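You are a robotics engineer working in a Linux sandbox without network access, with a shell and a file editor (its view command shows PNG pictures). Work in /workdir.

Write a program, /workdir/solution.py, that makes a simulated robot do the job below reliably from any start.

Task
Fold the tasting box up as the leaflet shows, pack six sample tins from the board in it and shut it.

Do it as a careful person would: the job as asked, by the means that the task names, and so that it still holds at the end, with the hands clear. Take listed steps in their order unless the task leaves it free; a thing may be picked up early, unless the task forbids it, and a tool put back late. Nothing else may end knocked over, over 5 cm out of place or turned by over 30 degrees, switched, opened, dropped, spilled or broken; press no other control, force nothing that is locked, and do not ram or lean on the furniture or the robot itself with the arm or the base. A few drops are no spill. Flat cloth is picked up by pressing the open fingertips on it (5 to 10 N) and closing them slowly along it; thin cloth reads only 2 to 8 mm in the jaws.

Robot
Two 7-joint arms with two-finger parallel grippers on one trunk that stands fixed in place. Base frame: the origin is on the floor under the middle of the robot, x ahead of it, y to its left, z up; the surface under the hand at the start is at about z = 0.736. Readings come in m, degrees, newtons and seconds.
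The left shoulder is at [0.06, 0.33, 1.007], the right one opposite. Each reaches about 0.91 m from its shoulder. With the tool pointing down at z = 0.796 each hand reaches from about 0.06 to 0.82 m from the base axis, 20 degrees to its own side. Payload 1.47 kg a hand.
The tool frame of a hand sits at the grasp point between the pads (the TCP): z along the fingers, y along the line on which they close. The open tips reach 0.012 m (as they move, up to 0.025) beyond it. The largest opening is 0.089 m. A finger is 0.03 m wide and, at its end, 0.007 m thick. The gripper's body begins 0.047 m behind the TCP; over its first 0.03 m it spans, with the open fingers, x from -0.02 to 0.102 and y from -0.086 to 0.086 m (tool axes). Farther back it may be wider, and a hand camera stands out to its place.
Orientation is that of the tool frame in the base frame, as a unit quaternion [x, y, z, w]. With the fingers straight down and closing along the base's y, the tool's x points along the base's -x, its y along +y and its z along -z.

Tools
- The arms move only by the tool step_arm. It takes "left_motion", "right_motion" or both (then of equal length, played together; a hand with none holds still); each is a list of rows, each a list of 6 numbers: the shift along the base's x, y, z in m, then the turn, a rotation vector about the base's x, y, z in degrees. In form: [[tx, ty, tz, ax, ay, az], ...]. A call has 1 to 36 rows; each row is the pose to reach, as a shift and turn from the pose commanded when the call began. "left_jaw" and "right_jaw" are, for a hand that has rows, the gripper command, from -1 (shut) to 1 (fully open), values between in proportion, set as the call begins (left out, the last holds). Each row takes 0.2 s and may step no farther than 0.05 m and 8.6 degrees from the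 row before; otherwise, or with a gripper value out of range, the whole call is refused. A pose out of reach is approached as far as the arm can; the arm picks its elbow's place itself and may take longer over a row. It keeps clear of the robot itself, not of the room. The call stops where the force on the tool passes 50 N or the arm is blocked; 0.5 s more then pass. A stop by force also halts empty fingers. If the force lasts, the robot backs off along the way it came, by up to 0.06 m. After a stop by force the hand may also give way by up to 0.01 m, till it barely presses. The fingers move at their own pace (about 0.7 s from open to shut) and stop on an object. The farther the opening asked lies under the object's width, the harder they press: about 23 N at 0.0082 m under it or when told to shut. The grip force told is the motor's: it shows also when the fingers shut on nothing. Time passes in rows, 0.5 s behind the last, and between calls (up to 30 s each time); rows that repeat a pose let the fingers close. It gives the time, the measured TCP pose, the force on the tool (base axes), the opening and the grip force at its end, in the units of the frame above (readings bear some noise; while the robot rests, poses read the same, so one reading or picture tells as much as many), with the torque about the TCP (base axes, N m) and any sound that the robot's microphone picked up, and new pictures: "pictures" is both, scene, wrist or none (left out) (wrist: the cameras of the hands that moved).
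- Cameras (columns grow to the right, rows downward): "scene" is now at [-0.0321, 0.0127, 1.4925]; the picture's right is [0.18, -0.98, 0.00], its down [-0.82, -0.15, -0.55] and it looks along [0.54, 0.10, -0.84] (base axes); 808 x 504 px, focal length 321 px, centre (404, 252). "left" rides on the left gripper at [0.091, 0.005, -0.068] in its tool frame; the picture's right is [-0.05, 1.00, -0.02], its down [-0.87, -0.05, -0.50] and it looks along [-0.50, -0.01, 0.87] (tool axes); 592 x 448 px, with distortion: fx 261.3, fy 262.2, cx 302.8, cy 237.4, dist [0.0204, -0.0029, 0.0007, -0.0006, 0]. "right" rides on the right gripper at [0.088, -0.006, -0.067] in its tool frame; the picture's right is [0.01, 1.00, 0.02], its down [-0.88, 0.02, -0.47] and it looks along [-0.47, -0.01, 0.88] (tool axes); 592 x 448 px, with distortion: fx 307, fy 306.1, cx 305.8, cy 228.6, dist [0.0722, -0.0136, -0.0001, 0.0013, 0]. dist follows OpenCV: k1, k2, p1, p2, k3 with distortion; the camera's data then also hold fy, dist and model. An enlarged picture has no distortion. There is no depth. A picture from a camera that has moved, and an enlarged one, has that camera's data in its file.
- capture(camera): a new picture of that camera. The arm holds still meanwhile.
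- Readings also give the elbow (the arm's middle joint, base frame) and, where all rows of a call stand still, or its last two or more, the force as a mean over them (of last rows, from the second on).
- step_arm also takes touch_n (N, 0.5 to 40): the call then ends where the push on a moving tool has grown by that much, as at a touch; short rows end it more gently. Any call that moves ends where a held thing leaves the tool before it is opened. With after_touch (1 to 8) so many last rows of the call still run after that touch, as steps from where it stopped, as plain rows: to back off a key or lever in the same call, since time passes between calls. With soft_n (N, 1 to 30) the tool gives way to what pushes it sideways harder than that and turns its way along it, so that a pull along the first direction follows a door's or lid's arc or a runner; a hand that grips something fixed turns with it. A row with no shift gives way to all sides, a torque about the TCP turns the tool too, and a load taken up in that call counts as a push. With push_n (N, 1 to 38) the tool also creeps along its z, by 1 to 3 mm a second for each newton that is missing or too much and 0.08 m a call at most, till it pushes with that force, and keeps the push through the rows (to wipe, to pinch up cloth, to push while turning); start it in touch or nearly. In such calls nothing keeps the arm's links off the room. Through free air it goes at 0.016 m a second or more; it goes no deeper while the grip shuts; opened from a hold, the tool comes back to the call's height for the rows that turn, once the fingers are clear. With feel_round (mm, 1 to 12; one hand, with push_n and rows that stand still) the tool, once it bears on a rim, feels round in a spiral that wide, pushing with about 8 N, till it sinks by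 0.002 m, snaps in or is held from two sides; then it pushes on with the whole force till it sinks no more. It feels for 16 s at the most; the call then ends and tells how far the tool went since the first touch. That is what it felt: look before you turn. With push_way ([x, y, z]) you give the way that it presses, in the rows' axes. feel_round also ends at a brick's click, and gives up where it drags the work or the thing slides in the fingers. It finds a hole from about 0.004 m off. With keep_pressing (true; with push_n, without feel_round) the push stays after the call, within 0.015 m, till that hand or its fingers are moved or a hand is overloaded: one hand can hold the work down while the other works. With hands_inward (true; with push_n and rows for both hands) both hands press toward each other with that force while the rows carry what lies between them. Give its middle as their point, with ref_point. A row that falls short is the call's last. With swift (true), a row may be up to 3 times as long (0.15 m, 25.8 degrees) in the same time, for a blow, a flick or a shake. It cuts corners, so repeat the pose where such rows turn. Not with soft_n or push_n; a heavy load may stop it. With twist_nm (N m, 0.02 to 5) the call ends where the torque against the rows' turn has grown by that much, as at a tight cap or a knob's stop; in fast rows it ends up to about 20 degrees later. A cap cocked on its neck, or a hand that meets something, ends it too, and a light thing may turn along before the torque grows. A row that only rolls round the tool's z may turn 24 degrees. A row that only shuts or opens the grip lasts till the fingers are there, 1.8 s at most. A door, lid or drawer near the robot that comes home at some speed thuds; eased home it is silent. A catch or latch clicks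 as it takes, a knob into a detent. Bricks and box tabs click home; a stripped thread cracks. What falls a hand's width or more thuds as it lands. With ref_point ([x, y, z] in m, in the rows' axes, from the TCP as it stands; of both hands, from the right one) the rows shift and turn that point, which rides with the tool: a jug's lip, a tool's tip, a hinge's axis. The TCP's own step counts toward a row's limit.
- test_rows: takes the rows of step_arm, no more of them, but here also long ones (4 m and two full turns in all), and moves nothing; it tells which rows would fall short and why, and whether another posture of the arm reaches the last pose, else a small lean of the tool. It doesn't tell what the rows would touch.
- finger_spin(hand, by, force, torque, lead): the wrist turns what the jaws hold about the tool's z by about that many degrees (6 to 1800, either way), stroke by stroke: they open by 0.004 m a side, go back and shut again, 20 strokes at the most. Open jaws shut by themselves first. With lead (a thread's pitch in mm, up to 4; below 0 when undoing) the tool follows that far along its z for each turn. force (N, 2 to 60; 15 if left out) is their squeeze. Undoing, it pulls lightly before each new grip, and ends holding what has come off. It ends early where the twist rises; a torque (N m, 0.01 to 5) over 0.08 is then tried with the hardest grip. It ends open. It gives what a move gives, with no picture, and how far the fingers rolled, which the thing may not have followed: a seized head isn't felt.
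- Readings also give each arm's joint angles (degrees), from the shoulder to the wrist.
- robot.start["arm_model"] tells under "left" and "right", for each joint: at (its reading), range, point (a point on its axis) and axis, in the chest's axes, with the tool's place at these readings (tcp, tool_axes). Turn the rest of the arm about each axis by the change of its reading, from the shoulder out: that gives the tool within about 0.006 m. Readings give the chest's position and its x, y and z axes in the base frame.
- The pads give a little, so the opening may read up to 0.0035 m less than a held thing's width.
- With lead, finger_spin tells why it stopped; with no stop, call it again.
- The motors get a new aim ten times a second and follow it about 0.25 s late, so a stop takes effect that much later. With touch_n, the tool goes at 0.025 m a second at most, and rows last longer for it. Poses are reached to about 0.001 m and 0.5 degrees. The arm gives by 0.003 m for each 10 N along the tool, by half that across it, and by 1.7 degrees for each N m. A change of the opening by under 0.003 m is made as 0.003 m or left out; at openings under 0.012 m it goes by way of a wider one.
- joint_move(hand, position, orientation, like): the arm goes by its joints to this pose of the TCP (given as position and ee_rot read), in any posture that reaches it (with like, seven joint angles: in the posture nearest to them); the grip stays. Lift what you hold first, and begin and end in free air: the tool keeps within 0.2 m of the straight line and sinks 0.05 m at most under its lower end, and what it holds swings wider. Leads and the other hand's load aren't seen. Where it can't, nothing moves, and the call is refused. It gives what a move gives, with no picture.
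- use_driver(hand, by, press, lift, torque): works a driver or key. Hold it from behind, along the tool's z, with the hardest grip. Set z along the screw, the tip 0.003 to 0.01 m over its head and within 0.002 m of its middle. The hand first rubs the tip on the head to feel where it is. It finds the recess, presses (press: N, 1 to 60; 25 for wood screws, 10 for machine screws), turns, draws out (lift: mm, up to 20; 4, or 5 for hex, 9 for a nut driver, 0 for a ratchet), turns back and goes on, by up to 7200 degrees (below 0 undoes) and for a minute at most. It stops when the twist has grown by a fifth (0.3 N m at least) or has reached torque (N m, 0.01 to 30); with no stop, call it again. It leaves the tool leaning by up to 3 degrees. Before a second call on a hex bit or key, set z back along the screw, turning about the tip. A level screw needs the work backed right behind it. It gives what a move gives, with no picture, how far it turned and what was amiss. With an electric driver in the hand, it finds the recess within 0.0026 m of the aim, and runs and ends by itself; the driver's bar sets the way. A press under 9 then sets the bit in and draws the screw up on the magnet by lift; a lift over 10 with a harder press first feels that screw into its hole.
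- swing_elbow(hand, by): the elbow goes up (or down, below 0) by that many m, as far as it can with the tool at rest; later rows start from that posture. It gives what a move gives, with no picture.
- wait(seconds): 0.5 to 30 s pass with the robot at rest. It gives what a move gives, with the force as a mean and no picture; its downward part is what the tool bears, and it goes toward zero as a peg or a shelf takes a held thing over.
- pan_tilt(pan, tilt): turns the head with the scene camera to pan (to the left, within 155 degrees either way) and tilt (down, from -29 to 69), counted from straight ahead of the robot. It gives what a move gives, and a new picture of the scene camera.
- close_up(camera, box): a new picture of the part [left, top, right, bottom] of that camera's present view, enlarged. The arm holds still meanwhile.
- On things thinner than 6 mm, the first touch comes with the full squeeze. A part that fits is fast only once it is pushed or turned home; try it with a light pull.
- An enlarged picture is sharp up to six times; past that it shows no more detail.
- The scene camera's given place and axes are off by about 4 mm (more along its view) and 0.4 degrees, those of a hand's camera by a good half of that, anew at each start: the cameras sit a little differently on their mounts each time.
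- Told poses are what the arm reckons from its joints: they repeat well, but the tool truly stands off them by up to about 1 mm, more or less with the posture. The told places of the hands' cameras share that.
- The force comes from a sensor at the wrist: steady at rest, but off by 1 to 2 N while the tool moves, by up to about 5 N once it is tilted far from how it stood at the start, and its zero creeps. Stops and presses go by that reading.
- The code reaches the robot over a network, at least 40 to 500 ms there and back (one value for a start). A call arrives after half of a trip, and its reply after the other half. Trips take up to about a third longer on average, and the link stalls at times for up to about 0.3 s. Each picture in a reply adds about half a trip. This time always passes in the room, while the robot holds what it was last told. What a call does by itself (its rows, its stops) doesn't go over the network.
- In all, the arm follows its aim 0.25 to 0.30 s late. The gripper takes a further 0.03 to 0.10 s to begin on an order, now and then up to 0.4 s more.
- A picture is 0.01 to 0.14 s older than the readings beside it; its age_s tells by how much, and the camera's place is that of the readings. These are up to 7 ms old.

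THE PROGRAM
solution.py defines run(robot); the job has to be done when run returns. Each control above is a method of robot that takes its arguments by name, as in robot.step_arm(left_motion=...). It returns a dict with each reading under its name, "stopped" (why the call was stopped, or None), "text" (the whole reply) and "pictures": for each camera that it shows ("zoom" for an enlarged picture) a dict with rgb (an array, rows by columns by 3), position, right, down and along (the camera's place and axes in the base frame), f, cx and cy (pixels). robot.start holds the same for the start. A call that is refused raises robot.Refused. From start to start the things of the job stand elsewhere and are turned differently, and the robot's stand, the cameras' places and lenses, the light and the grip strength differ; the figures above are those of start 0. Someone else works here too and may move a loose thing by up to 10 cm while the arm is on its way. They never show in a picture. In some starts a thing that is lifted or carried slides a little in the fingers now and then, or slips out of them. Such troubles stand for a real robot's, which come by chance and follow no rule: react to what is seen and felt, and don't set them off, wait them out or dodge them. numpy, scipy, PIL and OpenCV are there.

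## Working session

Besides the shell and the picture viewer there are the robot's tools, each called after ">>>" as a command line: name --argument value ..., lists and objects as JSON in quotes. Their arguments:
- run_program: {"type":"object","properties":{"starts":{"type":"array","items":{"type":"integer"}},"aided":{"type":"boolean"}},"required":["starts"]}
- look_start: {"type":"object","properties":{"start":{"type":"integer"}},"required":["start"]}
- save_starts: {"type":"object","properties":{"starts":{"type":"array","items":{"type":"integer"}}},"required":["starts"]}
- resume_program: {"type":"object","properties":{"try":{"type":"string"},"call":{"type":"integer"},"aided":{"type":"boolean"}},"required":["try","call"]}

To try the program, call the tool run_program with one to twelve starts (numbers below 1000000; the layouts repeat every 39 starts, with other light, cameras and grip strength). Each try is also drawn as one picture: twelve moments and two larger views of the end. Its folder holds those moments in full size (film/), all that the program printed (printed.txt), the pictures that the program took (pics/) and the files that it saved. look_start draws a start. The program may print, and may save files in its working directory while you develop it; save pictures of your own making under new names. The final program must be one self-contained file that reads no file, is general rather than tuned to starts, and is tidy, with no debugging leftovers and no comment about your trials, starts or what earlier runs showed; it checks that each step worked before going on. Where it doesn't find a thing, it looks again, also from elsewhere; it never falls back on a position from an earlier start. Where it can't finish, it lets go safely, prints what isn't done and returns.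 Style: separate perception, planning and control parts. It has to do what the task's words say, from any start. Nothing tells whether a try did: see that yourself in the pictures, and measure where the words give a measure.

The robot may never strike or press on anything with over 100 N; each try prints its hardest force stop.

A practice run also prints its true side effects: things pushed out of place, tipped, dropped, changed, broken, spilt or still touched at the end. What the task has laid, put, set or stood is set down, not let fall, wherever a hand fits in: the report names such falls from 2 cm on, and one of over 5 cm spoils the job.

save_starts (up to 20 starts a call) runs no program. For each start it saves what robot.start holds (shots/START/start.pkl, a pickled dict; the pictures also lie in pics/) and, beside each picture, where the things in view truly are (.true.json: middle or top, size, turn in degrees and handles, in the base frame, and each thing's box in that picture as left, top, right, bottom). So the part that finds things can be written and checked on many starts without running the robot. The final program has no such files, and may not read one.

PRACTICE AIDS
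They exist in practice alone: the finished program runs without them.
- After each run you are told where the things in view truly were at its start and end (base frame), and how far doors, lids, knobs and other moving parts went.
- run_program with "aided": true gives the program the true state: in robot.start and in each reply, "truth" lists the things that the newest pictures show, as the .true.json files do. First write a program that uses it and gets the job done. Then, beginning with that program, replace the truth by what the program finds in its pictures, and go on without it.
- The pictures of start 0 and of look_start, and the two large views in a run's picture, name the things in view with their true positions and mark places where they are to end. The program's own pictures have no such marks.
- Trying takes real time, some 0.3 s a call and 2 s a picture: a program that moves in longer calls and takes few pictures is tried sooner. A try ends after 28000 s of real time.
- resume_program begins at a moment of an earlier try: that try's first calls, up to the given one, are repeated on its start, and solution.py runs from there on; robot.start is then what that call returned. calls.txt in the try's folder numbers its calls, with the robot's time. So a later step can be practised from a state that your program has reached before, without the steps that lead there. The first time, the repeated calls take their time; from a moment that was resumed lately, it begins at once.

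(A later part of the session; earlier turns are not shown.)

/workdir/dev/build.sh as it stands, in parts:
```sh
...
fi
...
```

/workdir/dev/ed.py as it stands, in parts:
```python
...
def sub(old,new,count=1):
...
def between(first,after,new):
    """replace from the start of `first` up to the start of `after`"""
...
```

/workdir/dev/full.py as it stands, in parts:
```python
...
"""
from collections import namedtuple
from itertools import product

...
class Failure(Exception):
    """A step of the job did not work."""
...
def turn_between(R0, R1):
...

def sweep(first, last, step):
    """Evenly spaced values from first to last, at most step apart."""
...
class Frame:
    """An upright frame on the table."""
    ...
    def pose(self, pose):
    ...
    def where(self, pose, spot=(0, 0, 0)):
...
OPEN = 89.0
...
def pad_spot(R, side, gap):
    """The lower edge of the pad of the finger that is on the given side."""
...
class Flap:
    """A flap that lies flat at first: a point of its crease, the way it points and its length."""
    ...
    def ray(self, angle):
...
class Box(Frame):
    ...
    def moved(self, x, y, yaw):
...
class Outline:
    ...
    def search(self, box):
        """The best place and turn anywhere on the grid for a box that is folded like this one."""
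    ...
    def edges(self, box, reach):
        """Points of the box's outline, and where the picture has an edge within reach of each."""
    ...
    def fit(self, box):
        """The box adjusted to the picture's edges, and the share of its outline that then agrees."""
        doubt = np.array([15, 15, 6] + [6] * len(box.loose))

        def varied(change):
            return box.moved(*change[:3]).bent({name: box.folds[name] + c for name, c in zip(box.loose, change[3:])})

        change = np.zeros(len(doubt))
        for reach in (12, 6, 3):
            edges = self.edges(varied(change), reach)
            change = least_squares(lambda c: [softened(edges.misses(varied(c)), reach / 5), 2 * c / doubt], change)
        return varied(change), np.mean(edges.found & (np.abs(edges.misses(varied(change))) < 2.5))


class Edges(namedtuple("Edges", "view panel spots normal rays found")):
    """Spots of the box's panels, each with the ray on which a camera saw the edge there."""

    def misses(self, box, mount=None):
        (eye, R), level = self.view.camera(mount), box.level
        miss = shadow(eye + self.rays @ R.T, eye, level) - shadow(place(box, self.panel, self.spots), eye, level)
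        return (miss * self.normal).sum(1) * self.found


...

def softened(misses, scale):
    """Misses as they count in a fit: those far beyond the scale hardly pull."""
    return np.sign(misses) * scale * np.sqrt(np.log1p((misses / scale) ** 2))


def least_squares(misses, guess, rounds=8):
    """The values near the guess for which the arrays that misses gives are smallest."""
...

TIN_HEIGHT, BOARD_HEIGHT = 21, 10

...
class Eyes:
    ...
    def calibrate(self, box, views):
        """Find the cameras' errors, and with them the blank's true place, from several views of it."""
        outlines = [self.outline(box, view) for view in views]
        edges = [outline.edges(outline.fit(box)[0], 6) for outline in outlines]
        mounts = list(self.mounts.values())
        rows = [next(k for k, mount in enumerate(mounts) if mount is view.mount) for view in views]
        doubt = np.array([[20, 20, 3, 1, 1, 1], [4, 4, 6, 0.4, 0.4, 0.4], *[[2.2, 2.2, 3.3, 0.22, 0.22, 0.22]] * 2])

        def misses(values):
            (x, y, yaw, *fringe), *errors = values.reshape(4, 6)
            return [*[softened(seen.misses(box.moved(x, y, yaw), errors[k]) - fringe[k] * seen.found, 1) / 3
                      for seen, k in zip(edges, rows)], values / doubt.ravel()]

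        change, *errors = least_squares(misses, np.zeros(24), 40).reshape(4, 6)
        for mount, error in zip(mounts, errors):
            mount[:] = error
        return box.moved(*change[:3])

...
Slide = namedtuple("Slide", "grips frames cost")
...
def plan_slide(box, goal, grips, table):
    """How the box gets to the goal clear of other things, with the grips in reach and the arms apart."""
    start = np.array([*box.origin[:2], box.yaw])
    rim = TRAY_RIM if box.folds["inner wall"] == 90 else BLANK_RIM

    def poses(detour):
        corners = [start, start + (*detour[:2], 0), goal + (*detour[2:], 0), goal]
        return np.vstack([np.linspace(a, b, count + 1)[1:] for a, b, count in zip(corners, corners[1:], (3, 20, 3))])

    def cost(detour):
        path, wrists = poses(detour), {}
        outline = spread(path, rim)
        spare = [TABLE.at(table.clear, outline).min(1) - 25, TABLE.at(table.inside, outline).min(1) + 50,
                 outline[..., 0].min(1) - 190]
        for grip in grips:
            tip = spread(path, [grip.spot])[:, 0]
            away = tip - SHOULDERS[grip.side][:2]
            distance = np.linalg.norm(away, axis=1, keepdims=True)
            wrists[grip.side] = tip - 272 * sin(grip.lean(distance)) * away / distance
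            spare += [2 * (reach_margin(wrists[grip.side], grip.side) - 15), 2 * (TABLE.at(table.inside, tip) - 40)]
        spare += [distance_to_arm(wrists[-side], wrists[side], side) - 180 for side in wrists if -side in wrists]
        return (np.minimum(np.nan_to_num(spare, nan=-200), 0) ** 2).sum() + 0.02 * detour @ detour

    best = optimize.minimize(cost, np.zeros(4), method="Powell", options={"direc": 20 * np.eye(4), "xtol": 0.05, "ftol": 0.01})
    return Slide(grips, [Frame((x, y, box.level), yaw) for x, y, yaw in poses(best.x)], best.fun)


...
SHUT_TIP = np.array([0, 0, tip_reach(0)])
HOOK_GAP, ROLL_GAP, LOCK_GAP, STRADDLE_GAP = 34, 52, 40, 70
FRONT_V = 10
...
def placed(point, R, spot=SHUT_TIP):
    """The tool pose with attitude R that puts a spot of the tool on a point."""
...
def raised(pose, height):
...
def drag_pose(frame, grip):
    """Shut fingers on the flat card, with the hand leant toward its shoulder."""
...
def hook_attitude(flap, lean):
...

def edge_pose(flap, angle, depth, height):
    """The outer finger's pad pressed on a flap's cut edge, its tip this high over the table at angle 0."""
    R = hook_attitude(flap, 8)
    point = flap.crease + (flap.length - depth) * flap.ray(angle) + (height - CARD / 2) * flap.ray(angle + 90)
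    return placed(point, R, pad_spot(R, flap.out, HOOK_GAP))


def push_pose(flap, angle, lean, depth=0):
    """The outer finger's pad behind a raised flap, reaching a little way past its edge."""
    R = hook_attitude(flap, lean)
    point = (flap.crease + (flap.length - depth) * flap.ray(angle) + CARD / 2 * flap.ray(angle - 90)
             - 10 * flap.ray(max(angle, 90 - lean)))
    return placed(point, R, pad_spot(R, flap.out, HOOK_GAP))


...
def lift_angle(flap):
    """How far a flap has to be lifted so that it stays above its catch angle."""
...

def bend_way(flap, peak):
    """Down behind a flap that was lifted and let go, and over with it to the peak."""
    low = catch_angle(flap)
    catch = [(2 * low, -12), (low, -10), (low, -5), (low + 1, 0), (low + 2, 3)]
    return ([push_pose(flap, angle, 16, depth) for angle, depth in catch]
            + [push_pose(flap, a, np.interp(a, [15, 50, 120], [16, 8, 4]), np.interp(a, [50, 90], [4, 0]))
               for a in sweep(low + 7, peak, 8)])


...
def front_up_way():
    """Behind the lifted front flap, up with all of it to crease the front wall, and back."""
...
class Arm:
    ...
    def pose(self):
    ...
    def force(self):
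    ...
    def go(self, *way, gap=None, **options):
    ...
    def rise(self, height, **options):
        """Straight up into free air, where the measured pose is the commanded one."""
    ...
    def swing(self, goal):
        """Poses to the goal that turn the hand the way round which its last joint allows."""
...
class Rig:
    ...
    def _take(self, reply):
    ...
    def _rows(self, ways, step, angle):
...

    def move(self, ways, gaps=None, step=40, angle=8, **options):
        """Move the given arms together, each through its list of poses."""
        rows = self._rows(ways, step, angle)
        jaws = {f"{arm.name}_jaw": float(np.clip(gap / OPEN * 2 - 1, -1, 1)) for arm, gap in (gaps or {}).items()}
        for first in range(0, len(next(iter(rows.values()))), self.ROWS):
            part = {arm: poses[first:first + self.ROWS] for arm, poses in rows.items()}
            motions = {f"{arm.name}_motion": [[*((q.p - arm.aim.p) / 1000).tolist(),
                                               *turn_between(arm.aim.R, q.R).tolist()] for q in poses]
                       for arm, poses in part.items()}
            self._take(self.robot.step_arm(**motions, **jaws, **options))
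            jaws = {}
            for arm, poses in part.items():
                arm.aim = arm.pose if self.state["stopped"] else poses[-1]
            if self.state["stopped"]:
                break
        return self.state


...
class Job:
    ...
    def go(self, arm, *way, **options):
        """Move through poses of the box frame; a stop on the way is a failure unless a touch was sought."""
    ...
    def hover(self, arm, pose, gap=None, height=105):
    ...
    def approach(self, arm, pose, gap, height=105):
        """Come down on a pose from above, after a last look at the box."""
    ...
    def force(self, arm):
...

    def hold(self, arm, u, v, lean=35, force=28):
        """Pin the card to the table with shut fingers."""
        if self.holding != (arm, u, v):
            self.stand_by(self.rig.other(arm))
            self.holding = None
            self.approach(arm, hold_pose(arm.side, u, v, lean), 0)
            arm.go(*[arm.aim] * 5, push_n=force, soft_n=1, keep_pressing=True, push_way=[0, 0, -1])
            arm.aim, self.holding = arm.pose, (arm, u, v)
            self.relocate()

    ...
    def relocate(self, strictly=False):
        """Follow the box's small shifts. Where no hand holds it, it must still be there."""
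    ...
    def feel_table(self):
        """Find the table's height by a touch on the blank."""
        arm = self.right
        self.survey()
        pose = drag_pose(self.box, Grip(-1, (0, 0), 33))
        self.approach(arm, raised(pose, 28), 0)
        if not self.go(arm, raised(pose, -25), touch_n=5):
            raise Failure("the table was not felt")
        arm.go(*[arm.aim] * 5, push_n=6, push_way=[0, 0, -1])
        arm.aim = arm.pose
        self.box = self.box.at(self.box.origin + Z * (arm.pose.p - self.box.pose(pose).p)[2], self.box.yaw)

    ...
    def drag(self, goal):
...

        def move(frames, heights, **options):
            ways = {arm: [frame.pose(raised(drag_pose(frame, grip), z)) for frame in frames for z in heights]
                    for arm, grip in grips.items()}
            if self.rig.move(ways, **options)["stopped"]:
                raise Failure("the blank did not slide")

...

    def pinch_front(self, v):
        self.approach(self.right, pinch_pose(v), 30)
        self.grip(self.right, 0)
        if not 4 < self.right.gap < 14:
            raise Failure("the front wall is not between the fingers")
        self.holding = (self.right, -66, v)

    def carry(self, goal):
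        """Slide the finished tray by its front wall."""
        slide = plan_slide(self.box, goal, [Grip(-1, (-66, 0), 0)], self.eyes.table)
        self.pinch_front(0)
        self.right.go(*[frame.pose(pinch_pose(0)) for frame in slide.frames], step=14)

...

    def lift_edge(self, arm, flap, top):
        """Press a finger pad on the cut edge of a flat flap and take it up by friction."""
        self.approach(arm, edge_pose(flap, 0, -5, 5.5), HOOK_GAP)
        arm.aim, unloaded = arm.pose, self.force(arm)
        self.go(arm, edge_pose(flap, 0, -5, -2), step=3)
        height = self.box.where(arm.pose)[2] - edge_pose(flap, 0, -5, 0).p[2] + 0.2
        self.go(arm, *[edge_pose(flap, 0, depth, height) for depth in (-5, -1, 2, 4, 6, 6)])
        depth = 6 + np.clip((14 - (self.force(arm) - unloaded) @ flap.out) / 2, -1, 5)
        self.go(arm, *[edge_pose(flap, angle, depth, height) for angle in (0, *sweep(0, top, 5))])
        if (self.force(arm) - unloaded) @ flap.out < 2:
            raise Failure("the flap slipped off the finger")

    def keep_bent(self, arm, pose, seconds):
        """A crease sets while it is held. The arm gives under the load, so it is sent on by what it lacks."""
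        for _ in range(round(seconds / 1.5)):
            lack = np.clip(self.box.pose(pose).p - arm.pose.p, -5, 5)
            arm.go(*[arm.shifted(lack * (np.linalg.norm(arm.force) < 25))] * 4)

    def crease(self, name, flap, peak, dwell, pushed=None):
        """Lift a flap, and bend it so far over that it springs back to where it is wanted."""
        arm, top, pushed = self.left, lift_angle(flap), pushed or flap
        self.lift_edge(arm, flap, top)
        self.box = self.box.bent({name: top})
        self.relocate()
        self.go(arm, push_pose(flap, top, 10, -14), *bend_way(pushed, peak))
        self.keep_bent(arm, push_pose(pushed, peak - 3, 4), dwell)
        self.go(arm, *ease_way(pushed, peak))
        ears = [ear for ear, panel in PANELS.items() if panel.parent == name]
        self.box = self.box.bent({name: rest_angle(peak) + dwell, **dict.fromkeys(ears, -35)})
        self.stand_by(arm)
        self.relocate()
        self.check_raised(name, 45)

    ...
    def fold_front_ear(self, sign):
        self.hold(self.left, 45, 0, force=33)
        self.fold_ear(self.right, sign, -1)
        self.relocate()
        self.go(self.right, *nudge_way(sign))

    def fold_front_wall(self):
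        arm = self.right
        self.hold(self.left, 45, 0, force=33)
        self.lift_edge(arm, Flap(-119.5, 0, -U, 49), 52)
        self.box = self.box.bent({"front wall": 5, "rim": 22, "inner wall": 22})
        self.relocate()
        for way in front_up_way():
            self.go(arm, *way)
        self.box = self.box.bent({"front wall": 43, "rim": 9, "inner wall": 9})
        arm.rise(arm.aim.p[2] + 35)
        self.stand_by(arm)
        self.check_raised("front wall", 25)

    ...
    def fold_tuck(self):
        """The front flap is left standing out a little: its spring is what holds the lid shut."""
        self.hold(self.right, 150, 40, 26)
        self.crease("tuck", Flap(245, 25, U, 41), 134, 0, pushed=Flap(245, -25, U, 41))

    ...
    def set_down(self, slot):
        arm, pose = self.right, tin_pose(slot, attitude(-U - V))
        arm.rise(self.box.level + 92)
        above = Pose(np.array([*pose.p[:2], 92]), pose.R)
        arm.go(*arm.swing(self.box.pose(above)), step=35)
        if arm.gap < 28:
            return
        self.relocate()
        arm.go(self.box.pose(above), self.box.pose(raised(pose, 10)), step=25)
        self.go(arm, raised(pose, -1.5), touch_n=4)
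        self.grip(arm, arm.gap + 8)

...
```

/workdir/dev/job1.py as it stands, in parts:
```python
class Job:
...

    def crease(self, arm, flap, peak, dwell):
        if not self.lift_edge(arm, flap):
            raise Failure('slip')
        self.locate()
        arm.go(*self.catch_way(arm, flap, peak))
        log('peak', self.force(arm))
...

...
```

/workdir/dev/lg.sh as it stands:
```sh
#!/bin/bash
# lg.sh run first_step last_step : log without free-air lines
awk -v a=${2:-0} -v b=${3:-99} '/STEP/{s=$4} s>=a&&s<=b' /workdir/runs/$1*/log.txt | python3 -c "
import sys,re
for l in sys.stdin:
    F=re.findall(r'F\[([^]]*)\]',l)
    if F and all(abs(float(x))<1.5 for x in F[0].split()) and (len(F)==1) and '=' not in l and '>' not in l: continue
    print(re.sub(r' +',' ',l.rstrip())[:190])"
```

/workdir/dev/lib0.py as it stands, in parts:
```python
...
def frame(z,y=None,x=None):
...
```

```bash
cd /workdir && python3 - <<'E'
import sys; sys.path.insert(0,'dev')
from ed import *
between('def softened(','TIN_HEIGHT, BOARD','''def robust_fit(misses, values, doubt, scales):
    """The values, each held near 0 by its doubt, that miss least. Misses far beyond the scale hardly pull."""
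    for scale in scales:
        now = misses(values)
        slopes = np.array([(misses(values + step) - now) / 0.01 for step in 0.01 * np.eye(len(values))])
        pulls = slopes / (1 + (now / scale) ** 2)
        values = values - np.linalg.solve(pulls @ slopes.T + np.diag(doubt ** -2), pulls @ now + values / doubt ** 2)
    return values


''')
sub('doubt = np.array([15, 15, 6] + [6] * len(box.loose))','doubt = np.array([7.5, 7.5, 3] + [3] * len(box.loose))')
sub('change = least_squares(lambda c: [softened(edges.misses(varied(c)), reach / 5), 2 * c / doubt], change)','change = robust_fit(lambda c: edges.misses(varied(c)), change, doubt, reach / np.array([2, 3, 5, 5]))')
between('            return [*[softened(seen','        for mount, error in zip','''            return np.concatenate([seen.misses(box.moved(x, y, yaw), errors[k]) - fringe[k] * seen.found
                                   for seen, k in zip(edges, rows)])

        change, *errors = robust_fit(misses, np.zeros(24), doubt.ravel() / 3, (30, 8, 4, 2, 1, 1, 1)).reshape(4, 6)
''')
sub('return (miss * self.normal).sum(1) * self.found','return ((miss * self.normal).sum(1) - self.FRINGE) * self.found')
sub('''saw the edge there."""
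''','''saw the edge there."""

    FRINGE = 0.4
''')
# lift
sub('HOOK_GAP, ROLL_GAP, LOCK_GAP, STRADDLE_GAP = 34, 52, 40, 70','EDGE_GAP, HOOK_GAP, ROLL_GAP, LOCK_GAP, STRADDLE_GAP = 58, 34, 52, 40, 70')
between('def edge_pose(','def push_pose','''def edge_pose(flap, angle, depth, height):
    """The outer finger's pad pressed on a flap's cut edge, its tip this high over the table at angle 0."""
    R = hook_attitude(flap, 4)
    point = flap.crease + (flap.length - depth) * flap.ray(angle) + (height - 1) * flap.ray(angle + 90)
    return placed(point, R, pad_spot(R, flap.out, EDGE_GAP))


''')
between('    def lift_edge(','    def keep_bent','''    def lift_edge(self, arm, flap, top):
        """Press a finger pad on the cut edge of a flat flap and take it up by friction."""
        for squeeze, sink in ((12, 0.2), (14, 0.9), (16, 0.2)):
            self.approach(arm, edge_pose(flap, 0, -5, 5), EDGE_GAP)
            arm.aim, unloaded = arm.pose, self.force(arm)
            self.go(arm, edge_pose(flap, 0, -4, -1), step=3)
            height = self.box.where(arm.pose)[2] - edge_pose(flap, 0, 0, 0).p[2] - sink
            bite = [(0, -4), (0, -1), (0, 2), (0, 4), (0, 5), (2, 6), (4, 7), (7, 8)]
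            self.go(arm, *[edge_pose(flap, angle, depth, height) for angle, depth in bite])
            depth = 8 + np.clip((squeeze - (self.force(arm) - unloaded) @ flap.out) / 1.4, -1, 5)
            self.go(arm, *[edge_pose(flap, angle, depth, height) for angle in sweep(8, top, 5)])
            if (self.force(arm) - unloaded) @ flap.out > 2:
                return
        raise Failure("the flap slips off the finger")

''')
sub('''        self.go(arm, push_pose(flap, top, 10, -14), *bend_way(pushed, peak))
''','''        self.go(arm, edge_pose(flap, top, -12, 0))
        self.go(arm, *bend_way(pushed, peak), gap=HOOK_GAP)
''')
sub('''        for way in front_up_way():
            self.go(arm, *way)
''','''        self.go(arm, edge_pose(flap, 50, -16, 0))
        for way in front_up_way():
            self.go(arm, *way, gap=HOOK_GAP)
''')
sub('''        arm = self.right
        self.hold(self.left, 45, 0, force=33)
        self.lift_edge(arm, Flap(-119.5, 0, -U, 49), 52)''','''        arm, flap = self.right, Flap(-119.5, 0, -U, 49.5)
        self.hold(self.left, 45, 0, force=33)
        self.lift_edge(arm, flap, 52)''')
sub(', force=33)',')',3)
sub('def hold(self, arm, u, v, lean=35, force=28):','def hold(self, arm, u, v, lean=35):')
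sub('push_n=force,','push_n=34,')
sub('''        self.hold(self.right, 150, 40, 26)
        self.crease("tuck", Flap(245, 25, U, 41), 134, 0, pushed=Flap(245, -25, U, 41))''','''        self.hold(self.right, 150, 40, 26)
        self.crease("tuck", Flap(245, -25, U, 41), 134, 0)''')
sub('peak, dwell, pushed=None):','peak, dwell):')
sub('arm, top, pushed = self.left, lift_angle(flap), pushed or flap','arm, top = self.left, lift_angle(flap)')
sub('(pushed, peak','(flap, peak',3)
# drag
between('        def move(frames, heights','    def pinch_front','''        def move(frames, heights, step):
            ways = {arm: [frame.pose(raised(drag_pose(frame, grip), z)) for frame in frames]
                    for (arm, grip), z in zip(grips.items(), heights)}
            if self.rig.move(ways, step=step)["stopped"]:
                raise Failure("the blank did not slide")

        for arm, grip in grips.items():
            self.hover(arm, drag_pose(self.box, grip), 0)
        self.relocate(strictly=True)
        move([self.box], (6, 6), 30)
        heights = np.array([-4.0, -4.0])
        for _ in range(2):
            move([self.box], heights, 3)
            heights -= [(15 - arm.force[2]) / 3.5 for arm in grips]
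        move([self.box, *slide.frames], heights, 25)

''')
sub('''    return Slide(grips, [Frame((x, y, box.level), yaw) for x, y, yaw in poses(best.x)], best.fun)''','''    path = np.vstack([start, poses(best.x)])
    gone = np.append(0, np.linalg.norm(np.diff(path, axis=0) * (1, 1, 4), axis=1).cumsum())
    path = np.transpose([np.interp(sweep(0, gone[-1], 16), gone, values) for values in path.T])
    return Slide(grips, [Frame((x, y, box.level), yaw) for x, y, yaw in path], best.fun)''')
sub('for frame in slide.frames], step=14)','for frame in slide.frames], laden=True)')
between('    def move(self, ways, gaps=None','','''    def move(self, ways, gaps=None, step=40, angle=8, laden=False, **options):
        """Move the given arms together, each through its list of poses."""
        rows = self._rows(ways, step, angle)
        jaws = {f"{arm.name}_jaw": float(np.clip(gap / OPEN * 2 - 1, -1, 1)) for arm, gap in (gaps or {}).items()}
        motions = {f"{arm.name}_motion": [[*((q.p - arm.aim.p) / 1000).tolist(), *turn_between(arm.aim.R, q.R).tolist()]
                                          for q in poses[:self.ROWS]] for arm, poses in rows.items()}
        self._take(self.robot.step_arm(**motions, **jaws, **options))
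        stop = self.state["stopped"]
        for arm, poses in rows.items():
            arm.aim = arm.pose if stop else poses[:self.ROWS][-1]
        # Card that was only leaning on both fingers also stops a call when it comes free.
        freed = stop and not laden and re.search(r"row (\\d+).*held thing left", stop)
        rest = {arm: poses[min(int(freed[1]), len(poses) - 1) if freed else self.ROWS:] for arm, poses in rows.items()}
        if (stop and not freed) or not any(rest.values()):
            return self.state
        return self.move(rest, None, step, angle, laden, **options)


''')
sub('from collections import namedtuple\n','import re\nfrom collections import namedtuple\n')
sub('arm.rise(self.box.level + 92)','arm.rise(self.box.level + 92, laden=True)')
sub('arm.go(*arm.swing(self.box.pose(above)), step=35)','arm.go(*arm.swing(self.box.pose(above)), step=35, laden=True)')
E
dev/build.sh 99 0; python3 dev/resid.py 048_start0 048_start14 048_start4 048_start7 | grep -v view | cut -c1-900; grep -h "calib err" -B5 runs/048_start{0,14,4,7}/log.txt | grep fit | awk 'NR%5==1'
```

```text
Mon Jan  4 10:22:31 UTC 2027
048_start0 [480.8 208.1 736.2] 74.86
048_start14 [491.6 275.8 736.8] 70.66
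048_start4 [457.8 170.3 748.2] 95.52
048_start7 [525.7 192.6 732.4] 79.56
('back ear', 1, 0) -0.1(48) 0.3(144); ('back ear', 2, 0) 0.2(24) 0.5(72); ('back ear', 3, 0) 0.0(32) 0.2(96); ('front ear', 1, 0) -0.0(48) 0.3(112); ('front ear', 2, 0) 0.3(24) 0.6(52); ('front ear', 3, 0) -0.2(40) 0.2(106); ('inner wall', 0, 0) -0.2(28) 0.0(65); ('inner wall', 1, 0) -0.1(63) 0.2(183); ('inner wall', 2, 0) -0.3(28) -0.1(84); ('lid', 0, 0) 0.6(4) 0.6(8); ('lid', 1, 0) 0.2(8) 0.5(12); ('lid', 2, 0) -0.0(4) 0.5(7); ('side', 1, 0) -0.4(168) -0.0(522); ('tab', 1, 0) -0.2(32) 0.1(94); ('tuck', 0, 0) -0.2(25) -0.1(38); ('tuck', 1, 0) -0.3(88) 0.2(88); ('tuck', 2, 0) -0.4(28) -0.1(35); ('wing', 0, 133) 1.2(8) 1.5(23); ('wing', 1, 137) 0.6(8) 1.0(24); ('wing', 1, 142) 0.5(8) 1.0(24); ('wing', 1, 146) -0.2(8) 0.3(23); ('wing', 2, 0) -0.4(24) -0.1(69); ('wing', 3, 0) 0.1(72) 0.5(168); ('wing', 4, 0) 0.0(48) 0.2(97); 
57 102s   fit [467.9 207.3 74.6] q1.00 err[-13.1 -1.7 -0.8 -0.4] 
58 114s   fit [487.9 282.5 71.0] q0.98 err[-4.1 6.5 -0.2 0.0] 
57 101s   fit [467.2 171.2 95.8] q0.97 err[9.2 0.2 -0.8 -0.2] 
31 46s   fit [529.9 194.1 79.5] q1.00 err[3.9 1.1 -0.6 -0.5] 
```

```bash
cd /workdir
sed -i 's/    if F and all/    if len(l.split())<3 or l.startswith((" ","<")): continue\n    if F and all/' dev/lg.sh; sed -i 's/(" ","<")/(chr(32),chr(60))/' dev/lg.sh
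```

```text
(no output)
```

>>> run_program --starts '[0,14,4,7]' --aided true

```text
start 0: the program ran to its end; ended at 637 s after 402 calls; force stops 0; side effects: none; picture: runs/053_start0/film.png
truly, at the start (base frame, m): tasting box middle [0.488, 0.217, 0.738], turned -104.0 degrees; sample tin middle [0.476, -0.179, 0.757], turned -33.0 degrees; tasting box inside top [0.49, 0.217, 0.739], turned -104.0 degrees; sample tin middle [0.411, -0.06, 0.757], turned -138.0 degrees; sample tin middle [0.551, -0.178, 0.757], turned -73.0 degrees; sample tin middle [0.408, -0.14, 0.757], turned 45.0 degrees; sample tin middle [0.555, -0.107, 0.757], turned -127.0 degrees; sample tin middle [0.465, -0.077, 0.757], turned -89.0 degrees; tasting box right side middle [0.461, 0.11, 0.738], turned to 0.0 degrees (shut 90.0, open 0.0); board middle [0.478, -0.122, 0.741], turned -93.0 degrees; tasting box right front ear middle [0.369, 0.133, 0.738], turned to -0.0 degrees (shut 90.0, open 0.0); tasting box front wall middle [0.397, 0.24, 0.738], turned to -0.0 degrees (shut 90.0, open 0.0); tasting box wall top middle [0.371, 0.247, 0.738], turned to -0.0 degrees (shut 90.0, open 0.0); tasting box inner wall middle [0.345, 0.253, 0.738], turned to 0.0 degrees (shut 90.0, open 0.0); tasting box right back ear middle [0.551, 0.088, 0.738], turned to 0.0 degrees (shut 90.0, open 0.0); tasting box back wall middle [0.578, 0.195, 0.738], turned to -0.0 degrees (shut 90.0, open 0.0)
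truly, at the end (base frame, m): tasting box middle [0.486, 0.134, 0.738], turned -5.0 degrees; sample tin middle [0.541, 0.158, 0.75], turned -148.0 degrees; tasting box inside top [0.487, 0.135, 0.739], turned -5.0 degrees; sample tin middle [0.438, 0.168, 0.75], turned -89.0 degrees; sample tin middle [0.49, 0.162, 0.75], turned 45.0 degrees; sample tin middle [0.536, 0.104, 0.75], turned -32.0 degrees; sample tin middle [0.555, -0.107, 0.757], turned -127.0 degrees; sample tin middle [0.551, -0.178, 0.757], turned -73.0 degrees; ring burr middle [0.593, -0.515, 0.746], turned -107.0 degrees; tasting box lid flap middle [0.504, 0.326, 0.876], turned to 63.9 degrees (shut 90.0, open 0.0); burr spring middle [0.631, -0.409, 0.742], turned -61.0 degrees; cone burr middle [0.684, -0.42, 0.75], turned -61.0 degrees; tasting box lid middle [0.5, 0.285, 0.814], turned to 0.3 degrees (shut 90.0, open 0.0); tasting box right lid wing middle [0.58, 0.268, 0.829], turned to 91.7 degrees (shut 90.0, open 0.0); copper hopper middle [0.767, -0.501, 0.755], turned -86.0 degrees; tasting box left lid wing middle [0.418, 0.282, 0.829], turned to 90.4 degrees (shut 90.0, open 0.0)
truly, parts that move: tasting box right side turns from 90 (shut) to 0 (open) degrees: 0 at the start, 0 to 159.9 on the way, 89.2 at the end; tasting box right front ear turns from 90 (shut) to 0 (open) degrees: -0 at the start, -75.4 to 93.3 on the way, 89.6 at the end; tasting box front wall turns from 90 (shut) to 0 (open) degrees: -0 at the start, -0.1 to 90.6 on the way, 89.4 at the end; tasting box wall top turns from 90 (shut) to 0 (open) degrees: -0 at the start, -0.5 to 97.4 on the way, 83.1 at the end; tasting box inner wall turns from 90 (shut) to 0 (open) degrees: 0 at the start, 0 to 109.4 on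 the way, 96 at the end; tasting box right back ear turns from 90 (shut) to 0 (open) degrees: 0 at the start, -75.3 to 85.6 on the way, 85.4 at the end; tasting box back wall turns from 90 (shut) to 0 (open) degrees: -0 at the start, -0.1 to 42.6 on the way, 42.2 at the end; tasting box left front ear turns from 90 (shut) to 0 (open) degrees: -0 at the start, -75.4 to 93 on the way, 89.6 at the end
FAIL 15 Failure('the tins did not all get into the box')
Rs=89 Rfe=90 fw=89 top=83 in=96 Rbe=85 bw=42 Lfe=90 Ls=90 tuck=64 lid=0 Rw=92 Lw=90 Lbe=86

start 14: the program ran to its end; ended at 341 s after 184 calls; force stops 0; side effects: taster is still touched; taster inner is still touched; picture: runs/053_start14/film.png
truly, at the start (base frame, m): tasting box middle [0.518, 0.314, 0.738], turned -84.0 degrees; sample tin middle [0.651, -0.004, 0.757], turned -154.0 degrees; tasting box inside top [0.52, 0.314, 0.74], turned -84.0 degrees; sample tin middle [0.489, -0.025, 0.757], turned -74.0 degrees; sample tin middle [0.555, -0.004, 0.757], turned -29.0 degrees; sample tin middle [0.616, 0.084, 0.757], turned 39.0 degrees; sample tin middle [0.603, -0.044, 0.757], turned -8.0 degrees; sample tin middle [0.576, -0.099, 0.757], turned 0.0 degrees; tasting box front wall middle [0.425, 0.304, 0.738], turned to -0.0 degrees (shut 90.0, open 0.0); tasting box wall top middle [0.398, 0.302, 0.738], turned to -0.0 degrees (shut 90.0, open 0.0); tasting box inner wall middle [0.371, 0.299, 0.738], turned to 0.0 degrees (shut 90.0, open 0.0); tasting box left front ear middle [0.413, 0.414, 0.738], turned to -0.0 degrees (shut 90.0, open 0.0); tasting box right front ear middle [0.435, 0.194, 0.738], turned to -0.0 degrees (shut 90.0, open 0.0); tasting box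 left side middle [0.507, 0.424, 0.738], turned to 0.0 degrees (shut 90.0, open 0.0); tasting box right side middle [0.529, 0.204, 0.738], turned to 0.0 degrees (shut 90.0, open 0.0); tasting box back wall middle [0.611, 0.323, 0.738], turned to -0.0 degrees (shut 90.0, open 0.0)
truly, at the end (base frame, m): tasting box middle [0.499, 0.277, 0.738], turned -22.0 degrees; sample tin middle [0.651, -0.004, 0.757], turned -154.0 degrees; tasting box inside top [0.5, 0.278, 0.74], turned -22.0 degrees; sample tin middle [0.489, -0.025, 0.757], turned -74.0 degrees; sample tin middle [0.555, -0.004, 0.757], turned -29.0 degrees; sample tin middle [0.616, 0.084, 0.757], turned 39.0 degrees; sample tin middle [0.603, -0.044, 0.757], turned -8.0 degrees; sample tin middle [0.576, -0.099, 0.757], turned 0.0 degrees; tasting box back wall middle [0.535, 0.363, 0.738], turned to 0.0 degrees (shut 90.0, open 0.0); tasting box right front ear middle [0.527, 0.194, 0.762], turned to 89.0 degrees (shut 90.0, open 0.0); tasting box inner wall middle [0.471, 0.207, 0.785], turned to 68.1 degrees (shut 90.0, open 0.0); tasting box left back ear middle [0.471, 0.363, 0.762], turned to 83.8 degrees (shut 90.0, open 0.0); tasting box right back ear middle [0.581, 0.317, 0.762], turned to 84.0 degrees (shut 90.0, open 0.0); tasting box wall top middle [0.461, 0.185, 0.778], turned to 54.6 degrees (shut 90.0, open 0.0); tasting box front wall middle [0.467, 0.198, 0.757], turned to 49.1 degrees (shut 90.0, open 0.0); tasting box right side middle [0.579, 0.244, 0.763], turned to 90.3 degrees (shut 90.0, open 0.0)
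truly, parts that move: tasting box front wall turns from 90 (shut) to 0 (open) degrees: -0 at the start, -0 to 90.7 on the way, 49.1 at the end; tasting box wall top turns from 90 (shut) to 0 (open) degrees: -0 at the start, -0.5 to 97.4 on the way, 54.6 at the end; tasting box inner wall turns from 90 (shut) to 0 (open) degrees: 0 at the start, 0 to 110.1 on the way, 68.1 at the end; tasting box left front ear turns from 90 (shut) to 0 (open) degrees: -0 at the start, -73.9 to 95.9 on the way, 87.4 at the end; tasting box right front ear turns from 90 (shut) to 0 (open) degrees: -0 at the start, -75.7 to 95.9 on the way, 89 at the end; tasting box left side turns from 90 (shut) to 0 (open) degrees: 0 at the start, 0 to 159.5 on the way, 90.2 at the end; tasting box right side turns from 90 (shut) to 0 (open) degrees: 0 at the start, 0 to 160.1 on the way, 90.3 at the end; tasting box back wall turns from 90 (shut) to 0 (open) degrees: -0 at the start, -0 to -0 on the way, 0 at the end
FAIL 9 Failure('the tabs did not click into their slots')
fw=49 top=55 in=68 Lfe=87 Rfe=89 Ls=90 Rs=90 bw=0 Lbe=84 tuck=0 lid=-0 Lw=0 Rbe=84 Rw=0

start 4: the program ran to its end; ended at 121 s after 77 calls; force stops 2, the hardest at 74 N; side effects: taster front is still touched; picture: runs/053_start4/film.png
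truly, at the start (base frame, m): tasting box middle [0.473, 0.15, 0.75], turned 50.0 degrees; sample tin middle [0.518, -0.18, 0.768], turned 18.0 degrees; tasting box inside top [0.471, 0.151, 0.752], turned 50.0 degrees; sample tin middle [0.43, -0.165, 0.768], turned -145.0 degrees; sample tin middle [0.504, -0.074, 0.768], turned -15.0 degrees; sample tin middle [0.409, -0.105, 0.768], turned -137.0 degrees; sample tin middle [0.356, -0.183, 0.768], turned 79.0 degrees; sample tin middle [0.345, -0.097, 0.768], turned -23.0 degrees; tasting box left side middle [0.402, 0.065, 0.75], turned to 0.0 degrees (shut 90.0, open 0.0); tasting box left front ear middle [0.475, 0.004, 0.75], turned to -0.0 degrees (shut 90.0, open 0.0); tasting box front wall middle [0.544, 0.09, 0.75], turned to -0.0 degrees (shut 90.0, open 0.0); tasting box wall top middle [0.565, 0.072, 0.75], turned to -0.0 degrees (shut 90.0, open 0.0); tasting box inner wall middle [0.586, 0.055, 0.75], turned to 0.0 degrees (shut 90.0, open 0.0); tasting box left back ear middle [0.331, 0.124, 0.75], turned to 0.0 degrees (shut 90.0, open 0.0); burr spring middle [0.505, -0.426, 0.755], turned -33.0 degrees; tasting box back wall middle [0.401, 0.209, 0.75], turned to -0.0 degrees (shut 90.0, open 0.0)
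truly, at the end (base frame, m): tasting box middle [0.49, 0.175, 0.75], turned 1.0 degrees; sample tin middle [0.518, -0.18, 0.768], turned 18.0 degrees; tasting box inside top [0.49, 0.176, 0.752], turned 1.0 degrees; sample tin middle [0.43, -0.165, 0.768], turned -145.0 degrees; sample tin middle [0.504, -0.074, 0.768], turned -15.0 degrees; sample tin middle [0.409, -0.105, 0.768], turned -137.0 degrees; sample tin middle [0.356, -0.183, 0.768], turned 79.0 degrees; sample tin middle [0.345, -0.097, 0.768], turned -23.0 degrees; tasting box front wall middle [0.492, 0.081, 0.75], turned to -0.0 degrees (shut 90.0, open 0.0); tasting box left side middle [0.379, 0.172, 0.754], turned to 8.5 degrees (shut 90.0, open 0.0); tasting box wall top middle [0.493, 0.054, 0.75], turned to 0.2 degrees (shut 90.0, open 0.0); tasting box inner wall middle [0.493, 0.027, 0.75], turned to 0.1 degrees (shut 90.0, open 0.0); tasting box left back ear middle [0.377, 0.265, 0.754], turned to 0.0 degrees (shut 90.0, open 0.0); tasting box right front ear middle [0.602, 0.082, 0.75], turned to 0.3 degrees (shut 90.0, open 0.0); tasting box left front ear middle [0.382, 0.077, 0.754], turned to 0.0 degrees (shut 90.0, open 0.0); tasting box right side middle [0.6, 0.177, 0.75], turned to 0.0 degrees (shut 90.0, open 0.0)
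truly, parts that move: tasting box left side turns from 90 (shut) to 0 (open) degrees: 0 at the start, 0 to 29.5 on the way, 8.5 at the end; tasting box left front ear turns from 90 (shut) to 0 (open) degrees: -0 at the start, -0 to -0 on the way, 0 at the end; tasting box front wall turns from 90 (shut) to 0 (open) degrees: -0 at the start, -0.1 to -0 on the way, -0 at the end; tasting box wall top turns from 90 (shut) to 0 (open) degrees: -0 at the start, -0.1 to 0.2 on the way, 0.2 at the end; tasting box inner wall turns from 90 (shut) to 0 (open) degrees: 0 at the start, 0 to 0.1 on the way, 0.1 at the end; tasting box left back ear turns from 90 (shut) to 0 (open) degrees: 0 at the start, 0 to 0 on the way, 0 at the end; tasting box back wall turns from 90 (shut) to 0 (open) degrees: -0 at the start, -0 to -0 on the way, 0 at the end; tasting box right lid wing turns from 90 (shut) to 0 (open) degrees: 0 at the start, 0 to 0 on the way, 0 at the end
the blank did not slide; trying again
FAIL 2 Failure('the left hand was stopped: stopped in row 7 (left hand): the force on the tool passed its limit at 74 N (the readings are from after the stop); the commanded pose is now the measured one')
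Ls=8 Lfe=0 fw=-0 top=0 in=0 Lbe=0 bw=0 Rw=0 tuck=0 lid=-0 Rbe=0 Rs=0 Rfe=0 Lw=0

start 7: the program ran to its end; ended at 293 s after 185 calls; force stops 1, the hardest at 55 N; side effects: taster lid is still touched; taster left dust is still touched; picture: runs/053_start7/film.png
truly, at the start (base frame, m): tasting box middle [0.524, 0.192, 0.734], turned -10.0 degrees; sample tin middle [0.61, -0.104, 0.753], turned -148.0 degrees; tasting box inside top [0.525, 0.194, 0.736], turned -10.0 degrees; sample tin middle [0.663, -0.102, 0.753], turned 0.0 degrees; sample tin middle [0.525, -0.162, 0.753], turned -3.0 degrees; sample tin middle [0.698, -0.185, 0.753], turned -9.0 degrees; sample tin middle [0.524, -0.218, 0.753], turned 156.0 degrees; sample tin middle [0.608, -0.203, 0.753], turned -172.0 degrees; board middle [0.615, -0.15, 0.738], turned -72.0 degrees; burr spring middle [0.686, -0.406, 0.739], turned -114.0 degrees; tasting box left front ear middle [0.398, 0.119, 0.734], turned to -0.0 degrees (shut 90.0, open 0.0); tasting box left side middle [0.416, 0.212, 0.734], turned to 0.0 degrees (shut 90.0, open 0.0); tasting box front wall middle [0.507, 0.1, 0.734], turned to -0.0 degrees (shut 90.0, open 0.0); tasting box wall top middle [0.502, 0.073, 0.734], turned to -0.0 degrees (shut 90.0, open 0.0); tasting box inner wall middle [0.498, 0.047, 0.734], turned to 0.0 degrees (shut 90.0, open 0.0); tasting box left back ear middle [0.433, 0.303, 0.734], turned to 0.0 degrees (shut 90.0, open 0.0)
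truly, at the end (base frame, m): tasting box middle [0.49, 0.137, 0.735], turned -5.0 degrees; sample tin middle [0.61, -0.104, 0.753], turned -148.0 degrees; tasting box inside top [0.49, 0.138, 0.736], turned -5.0 degrees; sample tin middle [0.663, -0.102, 0.753], turned 0.0 degrees; sample tin middle [0.525, -0.162, 0.753], turned -3.0 degrees; sample tin middle [0.524, -0.218, 0.753], turned 156.0 degrees; sample tin middle [0.608, -0.203, 0.753], turned -172.0 degrees; tasting box left lid wing middle [0.407, 0.329, 0.738], turned to 10.7 degrees (shut 90.0, open 0.0); tasting box lid middle [0.506, 0.317, 0.734], turned to 0.0 degrees (shut 90.0, open 0.0); tasting box back wall middle [0.499, 0.23, 0.735], turned to -0.0 degrees (shut 90.0, open 0.0); tasting box right back ear middle [0.556, 0.2, 0.758], turned to 82.6 degrees (shut 90.0, open 0.0); tasting box right lid wing middle [0.606, 0.311, 0.735], turned to 0.2 degrees (shut 90.0, open 0.0); tasting box left back ear middle [0.437, 0.21, 0.758], turned to 84.1 degrees (shut 90.0, open 0.0); tasting box lid flap middle [0.514, 0.4, 0.735], turned to 0.0 degrees (shut 90.0, open 0.0); tasting box right side middle [0.576, 0.129, 0.759], turned to 90.4 degrees (shut 90.0, open 0.0); tasting box left side middle [0.404, 0.144, 0.759], turned to 90.4 degrees (shut 90.0, open 0.0)
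truly, parts that move: tasting box left front ear turns from 90 (shut) to 0 (open) degrees: -0 at the start, -75.8 to 94 on the way, 89.6 at the end; tasting box left side turns from 90 (shut) to 0 (open) degrees: 0 at the start, 0 to 160.1 on the way, 90.4 at the end; tasting box front wall turns from 90 (shut) to 0 (open) degrees: -0 at the start, -0 to 90.6 on the way, 89.5 at the end; tasting box wall top turns from 90 (shut) to 0 (open) degrees: -0 at the start, -0 to 97.6 on the way, 82.6 at the end; tasting box inner wall turns from 90 (shut) to 0 (open) degrees: 0 at the start, 0 to 109.1 on the way, 96.4 at the end; tasting box left back ear turns from 90 (shut) to 0 (open) degrees: 0 at the start, -75.8 to 84.2 on the way, 84.1 at the end; tasting box left lid wing turns from 90 (shut) to 0 (open) degrees: 0 at the start, 0 to 32.8 on the way, 10.7 at the end; tasting box lid flap turns from 90 (shut) to 0 (open) degrees: 0 at the start, 0 to 0 on the way, 0 at the end
FAIL 11 Failure('the left hand was stopped: stopped in row 9 (left hand): the force on the tool passed its limit at 55 N (the readings are from after the stop); the commanded pose is now the measured one')
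Lfe=90 Ls=90 fw=90 top=83 in=96 Lbe=84 Lw=11 tuck=0 lid=0 bw=-0 Rs=90 Rfe=90 Rbe=83 Rw=0
```

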